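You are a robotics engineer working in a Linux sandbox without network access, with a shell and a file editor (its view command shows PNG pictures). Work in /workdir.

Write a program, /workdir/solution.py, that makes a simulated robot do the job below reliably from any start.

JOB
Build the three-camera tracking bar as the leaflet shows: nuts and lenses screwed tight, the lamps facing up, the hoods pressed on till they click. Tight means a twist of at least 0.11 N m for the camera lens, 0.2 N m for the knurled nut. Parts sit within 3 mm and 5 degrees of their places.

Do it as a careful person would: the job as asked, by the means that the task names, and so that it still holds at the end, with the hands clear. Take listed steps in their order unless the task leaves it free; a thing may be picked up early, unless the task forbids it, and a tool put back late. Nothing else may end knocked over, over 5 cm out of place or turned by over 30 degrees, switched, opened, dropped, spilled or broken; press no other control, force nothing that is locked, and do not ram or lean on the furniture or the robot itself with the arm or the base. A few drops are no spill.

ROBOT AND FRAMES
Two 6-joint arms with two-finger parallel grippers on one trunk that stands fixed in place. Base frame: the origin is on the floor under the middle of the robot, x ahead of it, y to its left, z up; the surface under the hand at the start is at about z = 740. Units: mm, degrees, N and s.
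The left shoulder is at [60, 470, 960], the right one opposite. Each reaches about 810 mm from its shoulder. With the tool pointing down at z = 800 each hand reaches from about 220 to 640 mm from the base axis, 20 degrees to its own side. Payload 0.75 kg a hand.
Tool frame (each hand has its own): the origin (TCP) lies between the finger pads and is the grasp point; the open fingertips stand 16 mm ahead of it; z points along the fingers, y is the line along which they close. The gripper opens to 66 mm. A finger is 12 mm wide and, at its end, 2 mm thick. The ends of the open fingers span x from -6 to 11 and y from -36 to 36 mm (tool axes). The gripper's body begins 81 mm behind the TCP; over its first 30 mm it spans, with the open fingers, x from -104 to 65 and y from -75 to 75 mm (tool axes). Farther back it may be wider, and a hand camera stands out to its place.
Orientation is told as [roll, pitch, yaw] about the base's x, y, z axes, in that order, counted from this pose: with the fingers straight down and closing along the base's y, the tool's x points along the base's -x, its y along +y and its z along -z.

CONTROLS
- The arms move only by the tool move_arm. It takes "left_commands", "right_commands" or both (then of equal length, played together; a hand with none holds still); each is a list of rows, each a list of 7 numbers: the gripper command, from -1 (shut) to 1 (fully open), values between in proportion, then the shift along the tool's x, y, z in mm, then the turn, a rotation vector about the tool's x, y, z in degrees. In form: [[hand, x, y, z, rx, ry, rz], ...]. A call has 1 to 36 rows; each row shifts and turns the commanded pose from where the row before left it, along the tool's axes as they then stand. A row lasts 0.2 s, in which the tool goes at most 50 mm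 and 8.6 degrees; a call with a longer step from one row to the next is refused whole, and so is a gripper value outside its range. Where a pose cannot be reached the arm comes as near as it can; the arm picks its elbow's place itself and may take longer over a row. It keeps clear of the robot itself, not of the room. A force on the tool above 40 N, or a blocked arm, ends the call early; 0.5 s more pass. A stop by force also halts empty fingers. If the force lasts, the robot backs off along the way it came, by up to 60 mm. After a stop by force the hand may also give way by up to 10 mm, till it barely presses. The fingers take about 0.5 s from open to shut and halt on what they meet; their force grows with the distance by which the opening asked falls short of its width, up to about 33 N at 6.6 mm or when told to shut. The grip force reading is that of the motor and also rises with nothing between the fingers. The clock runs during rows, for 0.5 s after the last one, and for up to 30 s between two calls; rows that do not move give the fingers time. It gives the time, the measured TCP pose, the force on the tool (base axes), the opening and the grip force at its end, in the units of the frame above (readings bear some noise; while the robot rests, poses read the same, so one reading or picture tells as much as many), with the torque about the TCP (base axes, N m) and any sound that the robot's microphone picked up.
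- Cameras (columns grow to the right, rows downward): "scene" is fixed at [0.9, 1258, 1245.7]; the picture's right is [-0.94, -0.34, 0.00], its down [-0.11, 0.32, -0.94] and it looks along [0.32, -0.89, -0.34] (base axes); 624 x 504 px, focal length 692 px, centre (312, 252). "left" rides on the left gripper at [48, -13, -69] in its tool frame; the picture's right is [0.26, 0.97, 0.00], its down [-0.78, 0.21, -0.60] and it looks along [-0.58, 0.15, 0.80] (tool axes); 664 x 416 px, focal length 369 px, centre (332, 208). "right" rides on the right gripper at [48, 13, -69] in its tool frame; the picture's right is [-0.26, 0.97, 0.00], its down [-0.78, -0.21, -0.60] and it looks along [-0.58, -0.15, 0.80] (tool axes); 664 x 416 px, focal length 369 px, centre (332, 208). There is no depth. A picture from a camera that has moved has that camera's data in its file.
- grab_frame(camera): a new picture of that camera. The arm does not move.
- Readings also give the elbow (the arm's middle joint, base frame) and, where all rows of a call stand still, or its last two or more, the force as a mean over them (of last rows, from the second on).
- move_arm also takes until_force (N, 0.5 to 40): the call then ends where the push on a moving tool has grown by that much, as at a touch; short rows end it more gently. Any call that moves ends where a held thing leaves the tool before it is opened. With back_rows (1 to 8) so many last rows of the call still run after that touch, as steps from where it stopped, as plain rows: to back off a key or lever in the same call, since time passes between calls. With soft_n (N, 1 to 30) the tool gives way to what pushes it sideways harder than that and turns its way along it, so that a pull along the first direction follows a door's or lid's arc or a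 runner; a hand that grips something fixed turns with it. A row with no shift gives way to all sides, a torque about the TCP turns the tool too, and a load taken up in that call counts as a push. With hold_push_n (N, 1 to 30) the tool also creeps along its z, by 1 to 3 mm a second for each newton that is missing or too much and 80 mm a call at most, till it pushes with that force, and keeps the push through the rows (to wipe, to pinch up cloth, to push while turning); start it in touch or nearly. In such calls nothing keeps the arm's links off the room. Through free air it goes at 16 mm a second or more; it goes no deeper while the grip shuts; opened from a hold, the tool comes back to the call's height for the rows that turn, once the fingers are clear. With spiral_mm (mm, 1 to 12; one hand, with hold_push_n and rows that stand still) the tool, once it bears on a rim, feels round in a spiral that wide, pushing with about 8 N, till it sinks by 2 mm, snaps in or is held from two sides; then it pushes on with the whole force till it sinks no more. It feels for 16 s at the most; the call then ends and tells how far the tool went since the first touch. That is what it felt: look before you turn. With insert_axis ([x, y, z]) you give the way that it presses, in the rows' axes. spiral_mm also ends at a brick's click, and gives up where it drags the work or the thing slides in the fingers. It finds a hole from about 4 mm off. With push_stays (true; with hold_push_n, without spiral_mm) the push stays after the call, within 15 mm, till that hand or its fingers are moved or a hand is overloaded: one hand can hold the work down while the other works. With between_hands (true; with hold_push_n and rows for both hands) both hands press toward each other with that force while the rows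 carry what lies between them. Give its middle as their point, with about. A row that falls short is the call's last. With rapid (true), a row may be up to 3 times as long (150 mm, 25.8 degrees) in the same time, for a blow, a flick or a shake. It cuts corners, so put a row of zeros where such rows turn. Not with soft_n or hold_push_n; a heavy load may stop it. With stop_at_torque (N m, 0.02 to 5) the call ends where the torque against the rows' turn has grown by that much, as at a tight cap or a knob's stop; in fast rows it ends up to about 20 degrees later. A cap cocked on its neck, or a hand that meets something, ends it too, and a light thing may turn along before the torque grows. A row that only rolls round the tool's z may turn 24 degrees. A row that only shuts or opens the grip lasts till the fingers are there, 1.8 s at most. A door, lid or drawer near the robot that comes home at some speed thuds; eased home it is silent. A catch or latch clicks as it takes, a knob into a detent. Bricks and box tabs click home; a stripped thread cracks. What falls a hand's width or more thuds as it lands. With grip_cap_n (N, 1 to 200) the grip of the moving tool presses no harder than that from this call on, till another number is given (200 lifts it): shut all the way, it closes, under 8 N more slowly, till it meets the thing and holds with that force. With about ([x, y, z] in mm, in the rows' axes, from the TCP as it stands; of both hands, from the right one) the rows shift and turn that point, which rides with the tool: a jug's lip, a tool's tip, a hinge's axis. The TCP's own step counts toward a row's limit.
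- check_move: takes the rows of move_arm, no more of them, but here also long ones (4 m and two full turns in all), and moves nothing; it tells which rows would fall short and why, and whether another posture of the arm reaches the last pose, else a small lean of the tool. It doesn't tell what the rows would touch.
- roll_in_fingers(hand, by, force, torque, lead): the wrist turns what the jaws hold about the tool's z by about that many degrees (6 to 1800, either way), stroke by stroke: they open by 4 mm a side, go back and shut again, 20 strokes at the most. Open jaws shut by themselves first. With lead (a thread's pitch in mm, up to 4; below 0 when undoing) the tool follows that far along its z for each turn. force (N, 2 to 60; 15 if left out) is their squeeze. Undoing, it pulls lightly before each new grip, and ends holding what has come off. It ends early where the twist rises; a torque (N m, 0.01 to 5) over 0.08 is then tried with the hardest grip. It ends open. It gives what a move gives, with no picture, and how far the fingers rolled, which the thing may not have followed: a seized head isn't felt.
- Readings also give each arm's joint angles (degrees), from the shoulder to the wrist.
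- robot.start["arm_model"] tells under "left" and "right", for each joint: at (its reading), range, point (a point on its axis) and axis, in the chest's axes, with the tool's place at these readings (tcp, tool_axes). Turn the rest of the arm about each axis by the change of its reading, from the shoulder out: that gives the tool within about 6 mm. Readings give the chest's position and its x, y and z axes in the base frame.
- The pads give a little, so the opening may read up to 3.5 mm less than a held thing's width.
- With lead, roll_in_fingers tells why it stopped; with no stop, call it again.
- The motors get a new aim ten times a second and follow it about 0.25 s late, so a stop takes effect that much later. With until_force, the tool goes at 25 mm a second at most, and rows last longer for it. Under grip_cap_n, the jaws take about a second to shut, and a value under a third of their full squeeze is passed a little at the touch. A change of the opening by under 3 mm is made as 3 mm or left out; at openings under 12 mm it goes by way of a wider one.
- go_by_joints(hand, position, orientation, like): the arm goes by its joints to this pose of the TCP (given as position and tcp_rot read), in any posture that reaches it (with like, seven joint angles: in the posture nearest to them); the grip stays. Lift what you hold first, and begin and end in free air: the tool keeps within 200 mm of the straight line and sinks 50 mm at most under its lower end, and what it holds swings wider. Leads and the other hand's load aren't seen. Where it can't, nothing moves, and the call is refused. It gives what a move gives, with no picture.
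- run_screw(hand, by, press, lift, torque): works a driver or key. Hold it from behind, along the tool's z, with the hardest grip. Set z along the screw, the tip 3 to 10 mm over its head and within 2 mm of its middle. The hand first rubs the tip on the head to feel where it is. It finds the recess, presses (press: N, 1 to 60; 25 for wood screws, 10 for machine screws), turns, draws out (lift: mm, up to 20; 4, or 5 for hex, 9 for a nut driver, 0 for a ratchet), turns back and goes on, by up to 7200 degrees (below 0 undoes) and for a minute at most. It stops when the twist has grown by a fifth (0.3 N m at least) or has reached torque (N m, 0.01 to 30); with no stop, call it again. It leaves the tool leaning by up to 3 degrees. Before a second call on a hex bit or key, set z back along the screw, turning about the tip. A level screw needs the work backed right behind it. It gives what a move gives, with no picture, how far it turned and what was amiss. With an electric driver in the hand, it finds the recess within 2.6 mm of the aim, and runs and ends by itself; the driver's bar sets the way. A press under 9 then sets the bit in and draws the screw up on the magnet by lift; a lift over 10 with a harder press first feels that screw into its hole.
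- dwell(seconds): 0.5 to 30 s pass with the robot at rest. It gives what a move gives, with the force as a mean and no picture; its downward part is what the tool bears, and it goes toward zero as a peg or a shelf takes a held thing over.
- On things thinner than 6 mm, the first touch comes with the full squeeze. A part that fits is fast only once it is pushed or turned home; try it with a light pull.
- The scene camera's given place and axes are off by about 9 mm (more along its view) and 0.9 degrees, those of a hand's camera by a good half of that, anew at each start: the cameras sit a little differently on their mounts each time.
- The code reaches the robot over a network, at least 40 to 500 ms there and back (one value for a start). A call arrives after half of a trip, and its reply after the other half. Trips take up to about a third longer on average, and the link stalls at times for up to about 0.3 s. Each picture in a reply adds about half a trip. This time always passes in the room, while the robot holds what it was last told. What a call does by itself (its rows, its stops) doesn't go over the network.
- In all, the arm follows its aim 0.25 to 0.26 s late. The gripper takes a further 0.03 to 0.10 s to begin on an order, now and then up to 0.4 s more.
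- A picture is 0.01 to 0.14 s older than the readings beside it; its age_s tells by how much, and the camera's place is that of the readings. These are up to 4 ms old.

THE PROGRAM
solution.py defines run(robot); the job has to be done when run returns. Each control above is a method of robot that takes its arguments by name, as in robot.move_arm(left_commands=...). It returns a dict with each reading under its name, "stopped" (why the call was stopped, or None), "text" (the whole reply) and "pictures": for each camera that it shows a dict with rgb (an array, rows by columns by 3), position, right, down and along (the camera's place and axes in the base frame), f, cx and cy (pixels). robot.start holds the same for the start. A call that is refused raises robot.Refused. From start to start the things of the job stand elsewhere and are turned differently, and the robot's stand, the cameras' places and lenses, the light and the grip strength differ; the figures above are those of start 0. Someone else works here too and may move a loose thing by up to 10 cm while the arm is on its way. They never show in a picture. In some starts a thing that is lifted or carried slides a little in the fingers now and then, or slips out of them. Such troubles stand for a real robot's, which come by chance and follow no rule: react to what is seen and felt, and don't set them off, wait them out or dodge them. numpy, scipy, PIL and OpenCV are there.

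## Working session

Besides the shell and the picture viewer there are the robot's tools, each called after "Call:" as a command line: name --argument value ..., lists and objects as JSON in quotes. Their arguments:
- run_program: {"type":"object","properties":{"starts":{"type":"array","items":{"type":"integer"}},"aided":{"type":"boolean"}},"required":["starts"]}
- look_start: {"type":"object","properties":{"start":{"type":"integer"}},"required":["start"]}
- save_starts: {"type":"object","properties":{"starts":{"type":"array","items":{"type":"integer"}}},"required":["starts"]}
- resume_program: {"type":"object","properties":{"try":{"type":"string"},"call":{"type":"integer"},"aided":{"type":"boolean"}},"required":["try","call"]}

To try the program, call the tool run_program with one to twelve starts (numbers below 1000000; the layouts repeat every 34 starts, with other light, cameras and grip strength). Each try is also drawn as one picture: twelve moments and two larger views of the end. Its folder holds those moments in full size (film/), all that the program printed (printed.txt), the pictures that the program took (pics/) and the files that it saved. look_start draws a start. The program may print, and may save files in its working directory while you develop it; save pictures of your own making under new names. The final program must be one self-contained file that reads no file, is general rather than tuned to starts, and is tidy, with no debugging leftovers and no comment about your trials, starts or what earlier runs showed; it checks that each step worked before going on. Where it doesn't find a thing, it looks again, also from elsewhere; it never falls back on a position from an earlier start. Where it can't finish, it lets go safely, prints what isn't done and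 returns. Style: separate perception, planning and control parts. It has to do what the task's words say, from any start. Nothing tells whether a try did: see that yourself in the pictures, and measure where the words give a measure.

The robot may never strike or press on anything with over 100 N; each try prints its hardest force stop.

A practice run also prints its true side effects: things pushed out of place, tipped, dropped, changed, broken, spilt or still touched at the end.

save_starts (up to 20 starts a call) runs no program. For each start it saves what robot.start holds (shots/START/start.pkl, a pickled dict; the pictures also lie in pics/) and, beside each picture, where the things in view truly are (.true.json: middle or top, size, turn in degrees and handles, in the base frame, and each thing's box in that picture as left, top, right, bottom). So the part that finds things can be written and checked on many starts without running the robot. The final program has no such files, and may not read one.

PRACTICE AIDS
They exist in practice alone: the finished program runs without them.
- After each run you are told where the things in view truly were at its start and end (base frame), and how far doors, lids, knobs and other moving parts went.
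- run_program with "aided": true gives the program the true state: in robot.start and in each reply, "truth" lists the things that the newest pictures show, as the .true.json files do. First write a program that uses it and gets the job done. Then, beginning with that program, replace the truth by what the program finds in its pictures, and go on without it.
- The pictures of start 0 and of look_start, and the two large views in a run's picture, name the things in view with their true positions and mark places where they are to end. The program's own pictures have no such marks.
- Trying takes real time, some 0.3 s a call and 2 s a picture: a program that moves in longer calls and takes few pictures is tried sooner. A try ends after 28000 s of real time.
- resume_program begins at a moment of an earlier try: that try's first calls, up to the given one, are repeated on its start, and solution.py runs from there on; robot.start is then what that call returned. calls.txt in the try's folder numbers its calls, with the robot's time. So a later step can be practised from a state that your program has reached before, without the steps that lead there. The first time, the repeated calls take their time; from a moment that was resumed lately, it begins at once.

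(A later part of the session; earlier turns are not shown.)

```bash
cd /workdir && ls && ls src backup dev tools && wc -l src/* && diff -rq src backup/c12b
```

```text
backup
dev
pics
runs
shots
solution.py
src
start0
tools
view
backup:
c10
c12a
c12b
c6
c7
c8
c8b
c9a
g_arm_old.py
solution_036.py
src_c4

dev:
G.pkl
G2.pkl
__pycache__
an1.py
base.py
coverdrop.py
covered.pkl
dv.py
e.py
exp.py
geo.py
geofit.py
gf.py
hooks.py
k1.py
k10.py
k2.py
k3.py
k4.py
k5.py
k6.py
k7.py
k8.py
k9.py
kin.pkl
lab.py
m1.py
m2.py
m3.py
m4.py
m5.py
m6.py
mischief.py
n1.py
n2.py
n3.py
n4.py
n5.py
n6.py
plot.py
simdrop.py
simplan.py
sv.py
t1.py
t2.py
t3.py
t4.py
t5.py
t6.py
t7.py
t8.py
u1.py
u2.py
u3.py
u4.py
u5.py
v1.py
v2.py
v3.py
v4.py
w1.py
x1.py
x2.py
x3.py
x4.py
x5.py
x6.py
x7.py
x8.py
x9.py
y1.py
y2.py
y3.py
y4.py
z1.py
z2.py
z3.py
z4.py
z5.py

src:
__pycache__
a_geometry.py
b_kinematics.py
c_vision.py
d_parts.py
e_finding.py
f_world.py
g_plan.py
h_arm.py
head.txt
i_skills.py
j_job.py

tools:
__pycache__
build.py
layouts.py
montage.py
      0 src/__pycache__
    117 src/a_geometry.py
     93 src/b_kinematics.py
    363 src/c_vision.py
    181 src/d_parts.py
    191 src/e_finding.py
    258 src/f_world.py
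    503 src/g_plan.py
    254 src/h_arm.py
     14 src/head.txt
    334 src/i_skills.py
    149 src/j_job.py
   2457 total
```

```bash
cd /workdir && cat src/head.txt src/a_geometry.py src/b_kinematics.py
```

```text
"""Builds the three-camera tracking bar.

Perception fits edge models of the parts to the hand cameras' pictures and keeps a model of the table.
Planning chooses grasps, places and routes in that model. Control moves the soft arms, corrects them by
sight, and checks each step. The job looks at the model anew before every move, so a part that was moved,
or has slipped, is found again and dealt with like any other.
"""
import copy
import itertools

import cv2
import numpy as np
from scipy import ndimage, optimize
from scipy.spatial.transform import Rotation
import copy
import itertools

import cv2
import numpy as np
from scipy import ndimage, optimize
from scipy.spatial.transform import Rotation


# ======================================================================================
# Geometry
# ======================================================================================

X, Y, Z = np.eye(3)
TOOL_DOWN = np.diag([-1.0, 1.0, -1.0])


def unit(v):
    v = np.asarray(v, float)
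    return v / np.maximum(np.linalg.norm(v, axis=-1, keepdims=True), 1e-12)


def turn(rotvec):
    """Rotation matrix of a rotation vector (radians)."""
    return cv2.Rodrigues(np.asarray(rotvec, float).reshape(3))[0]


def turn_about(axis, degrees):
    return turn(unit(axis) * np.radians(degrees))


def rotvec_of(rotation):
    return Rotation.from_matrix(rotation).as_rotvec()


def turn_between(a, b):
    """Shortest rotation that takes direction a to direction b."""
    a, b = unit(a), unit(b)
    axis = np.cross(a, b)
    return turn(unit(axis) * np.arctan2(np.linalg.norm(axis), a @ b))


def angle_between(a, b):
    return float(np.degrees(np.arccos(np.clip(unit(a) @ unit(b), -1, 1))))


def angle_about(axis, a, b):
    """The turn about a unit axis, in radians, that takes direction a toward direction b."""
    return np.arctan2(np.cross(a, b) @ axis, a @ b - (a @ axis) * (b @ axis))


def wrap(angle, period=360.0):
    return (angle + period / 2) % period - period / 2


def heading(v):
    return float(np.degrees(np.arctan2(v[1], v[0])))


def level(degrees):
    """Horizontal unit vector with this heading."""
    return np.array([np.cos(np.radians(degrees)), np.sin(np.radians(degrees)), 0.0])


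def frame(rotation=None, position=(0, 0, 0)):
    pose = np.eye(4)
    if rotation is not None:
        pose[:3, :3] = rotation
    pose[:3, 3] = position
    return pose


def shift(x=0.0, y=0.0, z=0.0):
    return frame(None, (x, y, z))


def moved(pose, by):
    return frame(pose[:3, :3], pose[:3, 3] + by)


def inverse(pose):
    return frame(pose[:3, :3].T, -pose[:3, :3].T @ pose[:3, 3])


def carry(pose, points):
    return np.asarray(points, float) @ pose[:3, :3].T + pose[:3, 3]


def between(a, b, part):
    """The pose that far on the straight way from a to b."""
    return frame(a[:3, :3] @ turn(part * rotvec_of(a[:3, :3].T @ b[:3, :3])), a[:3, 3] + part * (b[:3, 3] - a[:3, 3]))


def nudge(step):
    """Pose of a six-vector: shift in mm, then rotation vector in radians."""
    return frame(turn(step[3:]), step[:3])


def step_of(pose):
    return np.r_[pose[:3, 3], rotvec_of(pose[:3, :3])]


def adjoint(pose):
    """Takes a small step in the pose's own frame to the frame that the pose is given in."""
    rotation, (x, y, z) = pose[:3, :3], pose[:3, 3]
    cross = np.array([[0, -z, y], [z, 0, -x], [-y, x, 0]])
    return np.block([[rotation, cross @ rotation], [np.zeros((3, 3)), rotation]])


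def spread(mm, degrees):
    """Covariance of a pose from standard deviations along and about its axes."""
    return np.diag(np.r_[np.broadcast_to(mm, 3), np.radians(np.broadcast_to(degrees, 3))] ** 2)


def nearest_rotation(matrix):
    u, _, vt = np.linalg.svd(matrix)
    return u @ vt
from a_geometry import *
# ======================================================================================
# Kinematics
# ======================================================================================

WRIST_TO_TCP = 200.0


class Chain:
    """The six joints of one arm, as the robot describes them. Angles are in radians."""

    def __init__(self, model, chest):
        self.listed = [i for i, axis in enumerate(model["axis"]) if np.any(axis)]
        self.home = self.angles(model["at"])
        self.low, self.high = np.radians(model["range"])[self.listed].T
        self.points = carry(chest, np.array(model["point"])[self.listed])
        self.axes = unit(np.array(model["axis"])[self.listed] @ chest[:3, :3].T)
        self.tool = chest @ frame(nearest_rotation(np.array(model["tool_axes"]).T), model["tcp"])
        self.shoulder = self.points[1]

    @property
    def handedness(self):
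        """1 if the last joint's angle grows as the tool rolls about its z, else -1."""
        return np.sign(self.axes[5] @ self.tool[:3, 2])

    def angles(self, readings):
        return np.radians(readings)[self.listed]

    def pose_and_jacobian(self, joints):
        rotation, position = np.eye(3), np.zeros(3)
        axes, points = np.empty((2, 6, 3))
        for i, angle in enumerate(joints - self.home):
            axes[i], points[i] = rotation @ self.axes[i], rotation @ self.points[i] + position
            rotation = rotation @ turn(self.axes[i] * angle)
            position = points[i] - rotation @ self.points[i]
        pose = frame(rotation, position) @ self.tool
        return pose, np.vstack([np.cross(axes, pose[:3, 3] - points).T, axes.T])

    def pose(self, joints):
        return self.pose_and_jacobian(joints)[0]

    def nearest(self, pose, joints):
        """The joint angles that come nearest to a pose, sought from the given ones."""
        scale = np.repeat([1.0, WRIST_TO_TCP], 3)
        for _ in range(25):
            now, jacobian = self.pose_and_jacobian(joints)
            miss = scale * np.r_[pose[:3, 3] - now[:3, 3], rotvec_of(pose[:3, :3] @ now[:3, :3].T)]
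            if np.linalg.norm(miss) < 0.01:
                break
            jacobian *= scale[:, None]
            step = np.linalg.solve(jacobian.T @ jacobian + 4 * np.eye(6), jacobian.T @ miss)
            joints = joints + step / max(1.0, np.abs(step).max() / 0.4)
        return joints

    def stretch(self, pose):
        """How far the wrist is from the shoulder with the tool at this pose."""
        return float(np.linalg.norm(pose[:3, 3] - WRIST_TO_TCP * pose[:3, 2] - self.shoulder))

    def posture(self, pose):
        """Joint angles for a pose with the elbow up and the wrist bent down, or None."""
        wrist = pose[:3, 3] - WRIST_TO_TCP * pose[:3, 2] - self.shoulder
        upper, fore = self.points[2] - self.points[1], self.points[4] - self.points[2]
        a, b, c = np.linalg.norm([upper, fore, wrist], axis=1)
        if not abs(a - b) < c < a + b:
            return None
        ahead, outward = np.cross(self.axes[1], Z), unit(wrist * (1, 1, 0))
        rise = np.arcsin(wrist[2] / c)
        upper_rise = rise + np.arccos((a * a + c * c - b * b) / (2 * a * c))
        fore_rise = rise - np.arccos((b * b + c * c - a * a) / (2 * b * c))
        forearm = outward * np.cos(fore_rise) + Z * np.sin(fore_rise)
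        joints = self.home.copy()
        joints[0] += angle_about(self.axes[0], ahead, outward)
        joints[1] += np.arctan2(upper[2], upper @ ahead) - upper_rise
        joints[2] += np.arctan2(fore[2], fore @ ahead) - fore_rise - (joints[1] - self.home[1])
        joints[3] = angle_about(forearm, -Z, pose[:3, 2]) * np.sign(self.axes[3] @ fore)
        joints[4] = np.radians(angle_between(forearm, pose[:3, 2]))
        now, jacobian = self.pose_and_jacobian(joints)
        joints[5] = wrap(joints[5] + angle_about(jacobian[3:, 5], now[:3, 0], pose[:3, 0]), 2 * np.pi)
        usable = fore_rise > np.radians(-78) and joints[4] > np.radians(12) and abs(joints[3]) < np.radians(110)
        return self.nearest(pose, joints) if usable and self.allows(joints) else None

    def allows(self, joints, margin=np.radians([9, 2.5, 5, 9, 9, 9])):
        return bool(np.all(joints > self.low + margin) and np.all(joints < self.high - margin))


def orientation(roll, pitch, yaw):
    """The tool's axes for angles as the robot tells them."""
    return Rotation.from_euler("xyz", (roll, pitch, yaw), degrees=True).as_matrix() @ TOOL_DOWN


def hand_axes(yaw, lean=0.0):
    """Tool axes with the hand camera facing along yaw, and the fingers leaning that way by lean."""
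    return turn_about(Z, yaw) @ turn_about(Y, -lean) @ TOOL_DOWN
```

```bash
cd /workdir && cat src/c_vision.py
```

```text
from a_geometry import *
# ======================================================================================
# Perception: pictures, edge models and their fitting
# ======================================================================================

TABLE = 740.0
TABLE_NEAR, TABLE_FAR, TABLE_SIDE = 225.0, 790.0, 640.0    # the part of the table where things may lie

# What changes across an edge. Glass is bluer or darker than what is around it, black less blue or darker.
RED, GREEN, BLUE, LIGHT, ANY, GLASS, BLACK = range(7)
CUE_STEP = np.array([0.10, 0.06, 0.05, 0.22, 0.10, 0.05, 0.05])    # a clear change of each cue
FAINT = 1
NEAR, FAR, STEEP, SHALLOW, UNDER = (1, 0, 0), (-1, 0, 0), (0, 1, 0.45), (0, -1, -0.45), (0, -1, 0.45)


def outside(excess):
    """Signed distance to a solid, from how far points lie beyond each pair of its faces."""
    return np.linalg.norm(np.maximum(excess, 0), axis=1) + np.minimum(excess.max(1), 0)


class Box:
    def __init__(self, size, bottom, top, at=(0.0, 0.0)):
        half = np.broadcast_to(size, 2) / 2
        self.low = np.r_[np.subtract(at, half), bottom]
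        self.high = np.r_[np.add(at, half), top]

    def shifted(self, by):
        return Box((self.high - self.low)[:2], self.low[2] + by[2], self.high[2] + by[2],
                   (self.high + self.low)[:2] / 2 + by[:2])

    def span(self, eye, rays):
        """Where each ray from the eye enters and leaves, in lengths of the ray."""
        rays = np.where(np.abs(rays) < 1e-9, 1e-9, rays)
        a, b = (self.low - eye) / rays, (self.high - eye) / rays
        return np.minimum(a, b).max(1), np.maximum(a, b).min(1)

    def corners(self):
        return np.array(list(itertools.product(*zip(self.low, self.high))))

    def distance(self, points):
        return outside(np.maximum(self.low - points, points - self.high))


class Cylinder:
    def __init__(self, diameter, bottom, top, at=(0.0, 0.0)):
        self.radius, self.bottom, self.top, self.at = diameter / 2, bottom, top, np.array(at, float)

    def shifted(self, by):
        return Cylinder(2 * self.radius, self.bottom + by[2], self.top + by[2], self.at + by[:2])

    def span(self, eye, rays):
        offset, flat = eye[:2] - self.at, rays[:, :2]
        a, b = np.maximum((flat ** 2).sum(1), 1e-12), flat @ offset
        root = b * b - a * (offset @ offset - self.radius ** 2)
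        width = np.sqrt(np.maximum(root, 0))
        rise = np.where(np.abs(rays[:, 2]) < 1e-9, 1e-9, rays[:, 2])
        low, high = (self.bottom - eye[2]) / rise, (self.top - eye[2]) / rise
        enter = np.maximum((-b - width) / a, np.minimum(low, high))
        leave = np.minimum((-b + width) / a, np.maximum(low, high))
        return enter, np.where(root > 0, leave, enter - 1)

    def corners(self):
        return np.array([np.r_[self.at, z] + self.radius * level(angle)
                         for angle in range(0, 360, 30) for z in (self.bottom, self.top)])

    def distance(self, points):
        return outside(np.c_[np.linalg.norm(points[:, :2] - self.at, axis=1) - self.radius,
                             np.maximum(self.bottom - points[:, 2], points[:, 2] - self.top)])


class Shape:
    """A part as the cameras see it: solids that hide things, and points along its edges.

    Each edge point has a tangent, a direction to its inner side, and two cues: one for when it
    is seen against the part itself and one for when it is on the outline. A cue is (channel, sign of
    the inner side), with FAINT added if the edge may not show at all, or None where it is of no use.
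    A point with a facing (a direction and a least cosine) counts only from that side.
    play is how far it may shift in its place on the bar.
    """

    def __init__(self, outline, play=0.0):
        self.outline, self.play, self.looseness = outline, play, 0.0
        self.solids, self.barrels = [], []
        self.points, self.tangents, self.inwards = np.zeros((3, 0, 3))
        self.cues, self.facings = np.zeros((0, 2, 3), int), np.zeros((0, 4))

    def solid(self, body, *holes):
        self.solids.append((body, holes))

    def include(self, other, by):
        """Adds another shape, shifted from this one's origin."""
        self.solids += [(body.shifted(by), [hole.shifted(by) for hole in holes]) for body, holes in other.solids]
        self.barrels += [(radius, at + by[:2], heights + by[2], cues) for radius, at, heights, cues in other.barrels]
        self._add(other.points + by, other.tangents, other.inwards, other.cues, other.facings)
        self.looseness = max(self.looseness, other.play)

    def _cues(self, cue, outline, count):
        cues = cue, self.outline if outline == "same" else outline
        return np.tile([(*(cue or (-1, 0)), 0)[:3] for cue in cues], (count, 1, 1))

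    def _add(self, points, tangents, inwards, cues, facings=0.0):
        self.points = np.vstack([self.points, points])
        self.tangents = np.vstack([self.tangents, np.broadcast_to(tangents, points.shape)])
        self.inwards = np.vstack([self.inwards, np.broadcast_to(inwards, points.shape)])
        self.facings = np.vstack([self.facings, np.broadcast_to(facings, (len(points), 4))])
        self.cues = np.vstack([self.cues, cues])

    def line(self, a, b, inward, cue=None, outline="same", gap=2.5):
        a, b = np.array(a, float), np.array(b, float)
        count = max(2, round(np.linalg.norm(b - a) / gap))
        part = (np.arange(count)[:, None] + 0.5) / count
        self._add(a + part * (b - a), unit(b - a), unit(inward), self._cues(cue, outline, count))

    def rectangle(self, size, z, cue=None, at=(0, 0), slope=0.0, corner=1.0, **options):
        half, middle = np.broadcast_to(size, 2) / 2, np.r_[at, z]
        for out, along, reach, length in ((X, Y, *half), (Y, X, *half[::-1])):
            for side in (-1, 1):
                mid, arm = middle + side * reach * out, (length - corner) * along
                self.line(mid - arm, mid + arm, slope * Z - side * out, cue, **options)

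    def uprights(self, size, bottom, top, cue=None, **options):
        half = np.broadcast_to(size, 2) / 2
        for sx, sy in ((1, 1), (1, -1), (-1, 1), (-1, -1)):
            x, y = half * (sx, sy)
            self.line((x, y, bottom), (x, y, top), (-sx, -sy, 0), cue, **options)

    def circle(self, diameter, z, cue=None, at=(0, 0), slope=0.0, outline="same", count=40, hole=False, only=(0, 0, 0)):
        """With only, just its NEAR or its FAR half counts, or just a STEEP or a SHALLOW view, or one from UNDER it."""
        angle = np.arange(count) * 2 * np.pi / count
        out = np.c_[np.cos(angle), np.sin(angle), np.zeros(count)]
        self._add(np.r_[at, z] + out * diameter / 2, np.cross(Z, out), unit(slope * Z + (out if hole else -out)),
                  self._cues(cue, outline, count), np.c_[only[0] * out + only[1] * Z, np.full(count, only[2])])

    def barrel(self, diameter, bottom, top, cue=None, at=(0, 0), outline="same", count=8):
        heights = bottom + (np.arange(count) + 0.5) / count * (top - bottom)
        self.barrels.append((diameter / 2, np.array(at, float), heights, self._cues(cue, outline, count)))

    def blocks(self, eye, rays, before=np.inf):
        """Which rays from the eye (in the part's frame) meet it before that length."""
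        blocked = np.zeros(len(rays), bool)
        for body, holes in self.solids:
            enter, leave = body.span(eye, rays)
            enter, leave = np.maximum(enter, 0), np.minimum(leave, before)
            hit = leave > enter
            for hole in holes if hit.any() else ():
                hole_enter, hole_leave = hole.span(eye, rays)
                hit &= ~((hole_enter <= enter + 1e-6) & (hole_leave >= leave - 1e-6))
            blocked |= hit
        return blocked

    def distance(self, points):
        return np.min([body.distance(points) for body, _ in self.solids], axis=0)

    def depth(self, points):
        """How far points lie inside its material."""
        return np.max([np.min([-body.distance(points)] + [hole.distance(points) for hole in holes], axis=0)
                       for body, holes in self.solids], axis=0)

    def lowest(self, pose):
        return min(carry(pose, body.corners())[:, 2].min() for body, _ in self.solids)

    def seen_from(self, eye):
        """The visible edge points: (points, tangents, inward directions, cues)."""
        faced = (unit(eye - self.points) * self.facings[:, :3]).sum(1) >= self.facings[:, 3]
        lists = [[values[faced]] for values in (self.points, self.tangents, self.inwards, self.cues)]
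        for radius, at, heights, cues in self.barrels:
            offset = eye[:2] - at
            distance = np.linalg.norm(offset)
            for side in (-1, 1) if distance > 1.05 * radius else ():
                out = level(heading(offset) + side * np.degrees(np.arccos(radius / distance)))
                points = np.r_[at, 0] + radius * out + heights[:, None] * Z
                for collected, new in zip(lists, (points, Z + 0 * points, 0 * points - out, cues)):
                    collected.append(new)
        points, tangents, inwards, cues = map(np.vstack, lists)
        rays = points - eye
        across = unit(np.cross(rays, tangents))
        across *= np.sign((across * inwards).sum(1, keepdims=True) + 1e-9)
        short = 1 - 0.4 / np.linalg.norm(rays, axis=1)
        visible = ~self.blocks(eye, rays - 0.1 * across, short)
        on_outline = ~self.blocks(eye, rays - 0.6 * across)
        cues = np.where(on_outline[:, None], cues[:, 1], cues[:, 0])
        keep = visible & (cues[:, 0] >= 0)
        return points[keep], tangents[keep], across[keep], cues[keep]


def over_table(points, margin=0.0):
    x, y = points[..., 0], points[..., 1]
    return (x > TABLE_NEAR + margin) & (x < TABLE_FAR - margin) & (np.abs(y) < TABLE_SIDE - margin)


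def grown(mask, margin):
    return cv2.dilate(mask.astype(np.uint8), cv2.getStructuringElement(cv2.MORPH_ELLIPSE, (2 * margin + 1,) * 2)) > 0


def camera_pose(shot):
    return frame(nearest_rotation(np.array([shot["right"], shot["down"], shot["along"]], float).T), shot["position"])


class Picture:
    """One picture of a hand camera, in colours relative to the table's, and the camera's true pose."""

    def __init__(self, shot, pose, hulls=()):
        """hulls are the corners, in the base frame, of things that ride along in front of the camera."""
        self.f, self.centre = shot["f"], np.array([shot["cx"], shot["cy"]]) - 0.5
        self.height, self.width = shot["rgb"].shape[:2]
        self.pose = pose
        self.free = ~self.covered(hulls, 5)
        self.colour = cv2.GaussianBlur(np.float32(shot["rgb"] / self.table_colour(shot["rgb"])), (0, 0), 0.8)
        self.layers = self.colour @ np.float32([(1, -0.5, -0.5), (-0.5, 1, -0.5), (-0.5, -0.5, 1), (1, 1, 1)]).T
        self.light = self.layers[..., LIGHT] / 3
        self.tints = self.layers[..., :3].transpose(2, 0, 1) / (3 * self.light + 0.25)

    def placed(self, pose):
        """This picture, with a better knowledge of the camera's pose."""
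        self.pose = pose
        return self

    def table_colour(self, rgb):
        """The colour of the bare table: the largest light area where the table should be."""
        rows, columns = np.mgrid[:self.height:4, :self.width:4].reshape(2, -1)
        free = self.free[rows, columns]
        placed = free & over_table(self.on_plane(np.c_[columns, rows], TABLE), 100)
        pixels = rgb[rows, columns][placed if placed.sum() > 500 else free] + 1.0
        return np.median(pixels[pixels[:, 1] > 0.75 * np.percentile(pixels[:, 1], 93)], axis=0)

    def covered(self, hulls, margin=0):
        """The pixels that these convex bodies cover, each given by its corners."""
        mask = np.zeros((self.height, self.width), np.uint8)
        for hull in hulls:
            corners = carry(inverse(self.pose), hull)
            near, far = corners[corners[:, 2] < 3], corners[corners[:, 2] >= 3]
            cuts = [a + (b - a) * (3 - a[2]) / (b[2] - a[2]) for a in near for b in far]
            if len(far):
                pixels = self.pixels(np.vstack([far] + cuts)).round().astype(np.int32)
                cv2.fillConvexPoly(mask, cv2.convexHull(pixels), 1)
        return grown(mask, margin)

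    def on_plane(self, pixels, z):
        """Where the rays through these pixels meet a level plane."""
        rays = self.rays(pixels) @ self.pose[:3, :3].T
        return self.pose[:3, 3] + rays * (z - self.pose[2, 3]) / np.minimum(rays[..., 2:], -1e-3)

    def pixels_of(self, points):
        return self.pixels(carry(inverse(self.pose), points))

    def pixels(self, points):
        """Pixels of points given in the camera's frame."""
        return points[..., :2] / np.maximum(points[..., 2:], 1e-3) * self.f + self.centre

    def rays(self, pixels):
        pixels = np.asarray(pixels, float)
        return np.concatenate([(pixels - self.centre) / self.f, np.ones_like(pixels[..., :1])], -1)

    def usable(self, pixels):
        column, row = np.round(pixels).astype(int).T
        inside = (column >= 3) & (column < self.width - 3) & (row >= 3) & (row < self.height - 3)
        return inside & self.free[row.clip(0, self.height - 1), column.clip(0, self.width - 1)]

    def sample(self, pixels):
        pixels = pixels.astype(np.float32)
        return cv2.remap(self.layers, pixels[..., 0], pixels[..., 1], cv2.INTER_LINEAR, borderMode=cv2.BORDER_REPLICATE)


class Edges:
    """The edges of a shape as they fall in a picture, with the shape at a pose in the camera's frame."""

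    def __init__(self, picture, shape, pose, hidden_by=()):
        points, tangents, inwards, cues = shape.seen_from(inverse(pose)[:3, 3])
        seen = carry(pose, points)
        pixels = picture.pixels(seen)
        keep = (seen[:, 2] > 20) & picture.usable(pixels.clip(-9, 9999))
        for other, other_pose in hidden_by:
            back = inverse(other_pose)
            keep &= ~other.blocks(back[:3, 3], seen @ back[:3, :3].T, 0.99)
        along = unit(picture.pixels(carry(pose, points + 0.1 * tangents)) - pixels)
        inner = picture.pixels(carry(pose, points + 0.1 * inwards)) - pixels
        normals = along[:, ::-1] * (1, -1)
        normals *= np.sign((normals * inner).sum(1, keepdims=True) + 1e-12)
        self.picture, self.points, self.pixels = picture, points[keep], pixels[keep]
        self.normals, (self.channels, self.signs, self.faint) = normals[keep], cues[keep].T
        self.share, self.pixels_per_mm = keep.sum() / max(len(keep), 1), picture.f / seen[keep, 2]

    def strengths(self, reach):
        """How clear an edge of the right kind is at each whole pixel along each normal."""
        steps = np.arange(-reach - 1, reach + 2)
        line = self.pixels[:, None] + steps[None, :, None] * self.normals[:, None]
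        side = self.normals[:, None, ::-1] * (1, -1)
        profiles = sum(self.picture.sample(line + k * side) for k in (-1.2, 0, 1.2)).transpose(2, 0, 1) / 3
        brightness = ndimage.uniform_filter1d(profiles[LIGHT], 15, axis=1, mode="nearest")[:, 1:-1] + 0.25
        slopes = (profiles[..., 2:] - profiles[..., :-2]) / brightness
        mixed = np.sqrt(9 * (slopes[:3] ** 2).sum(0) + slopes[3] ** 2)
        glass, black = np.maximum([slopes[BLUE], -slopes[BLUE]], -0.3 * slopes[LIGHT])
        slopes = np.concatenate([slopes, [mixed, glass, black]])[self.channels, np.arange(len(line))]
        return slopes * (self.signs / CUE_STEP[self.channels])[:, None]

    def match(self, reach):
        """Offset along each normal to the likeliest edge, and that edge's strength."""
        strength = self.strengths(reach + 1)
        left, mid, right = strength[:, :-2], strength[:, 1:-1], strength[:, 2:]
        steps = np.arange(-reach, reach + 1)
        merit = np.where((mid >= left) & (mid > right), np.sqrt(mid.clip(0, 3)), 0)
        best = (merit * np.exp(-(steps / reach) ** 2)).argmax(1)
        left, mid, right, merit = (a[np.arange(len(best)), best] for a in (left, mid, right, merit))
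        offsets = steps[best] + ((left - right) / np.minimum(left - 2 * mid + right, -1e-6) / 2).clip(-0.5, 0.5)
        open_view = self.picture.usable(self.pixels + offsets[:, None] * self.normals)
        return offsets, merit ** 2 * open_view

    def best_slide(self, reach, step=2):
        """The shift in the picture, up to reach pixels, at which most edges fall on edges."""
        strength = ndimage.maximum_filter1d(self.strengths(int(1.42 * reach) + 2).clip(0, 1), step + 1, axis=1)
        steps = np.arange(-reach, reach + 1, step)
        slides = np.stack(np.meshgrid(steps, steps), -1).reshape(-1, 2)
        index = np.round(self.normals @ slides.T).astype(int) + strength.shape[1] // 2
        merit = np.take_along_axis(strength, index, 1).mean(0)
        return slides[(merit * (1 - 0.1 * (slides ** 2).sum(1) / reach ** 2)).argmax()]

    def jacobian(self, pose):
        """Where the points fall along their normals at this pose, and how a step of it moves them."""
        seen = carry(pose, self.points)
        offsets = ((self.picture.pixels(seen) - self.pixels) * self.normals).sum(1)
        slope = np.c_[self.normals, -(self.normals * seen[:, :2]).sum(1) / seen[:, 2]]
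        slope = (slope * self.picture.f / seen[:, 2:]) @ pose[:3, :3]
        return offsets, np.hstack([slope, np.cross(self.points, slope)])


class Fit:
    """A shape's fitted pose. Of its edge points, count (a share of all) are in view, and support agree.

    For a long thing, ends tells how well each point in view on its ends agrees, and lengthwise
    how much of what agrees would move in the picture if it slid along its length.
    """

    def __init__(self, pose, information=None, support=0.0, count=0, share=0.0, ends=(), lengthwise=0.0):
        self.pose, self.support, self.count, self.share = pose, support, count, share
        self.ends, self.lengthwise = ends, lengthwise
        self.information = np.zeros((6, 6)) if information is None else information


def fit_shape(picture, shape, guess, doubt, slide=0, reaches=(8, 5, 3, 3), hidden_by=()):
    """Fits a shape's edges to a picture. guess is in the camera's frame, doubt its covariance."""
    pose, prior = guess, np.linalg.inv(doubt)
    for round_, reach in enumerate(((slide,) if slide else ()) + tuple(reaches)):
        edges = Edges(picture, shape, pose, hidden_by)
        if len(edges.points) < 12:
            return Fit(guess)
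        if slide and round_ == 0:
            wanted, clear = edges.normals @ edges.best_slide(slide), np.ones(len(edges.points))
        else:
            wanted, clear = edges.match(reach)
        trust = clear.clip(0, 1) * (clear > 0.2) * min(1.0, 60 / len(clear))
        for scale in (reach, reach / 2, reach / 3, reach / 4):
            offsets, jacobian = edges.jacobian(pose)
            miss = wanted - offsets
            weights = trust / (1 + (miss / np.maximum(scale, shape.looseness * edges.pixels_per_mm)) ** 2) ** 2
            information = jacobian.T @ (jacobian * weights[:, None])
            pull = jacobian.T @ (weights * miss) + prior @ step_of(inverse(pose) @ guess)
            pose = pose @ nudge(np.linalg.solve(information + prior, pull))
    near = np.abs(wanted - edges.jacobian(pose)[0]) < np.maximum(1.3, (0.45 + 0.7 * shape.looseness) * edges.pixels_per_mm)
    shown = (2 * clear).clip(0, 1)
    count = np.where(edges.faint, shown, 1).sum()
    ends = (near * shown)[(np.abs(edges.points[:, 0]) > 204.5) & (edges.faint == 0)]
    return Fit(pose, information, float(near @ shown / max(count, 12)), count, edges.share, ends,
               near * shown @ np.abs(jacobian[:, 0]))
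```

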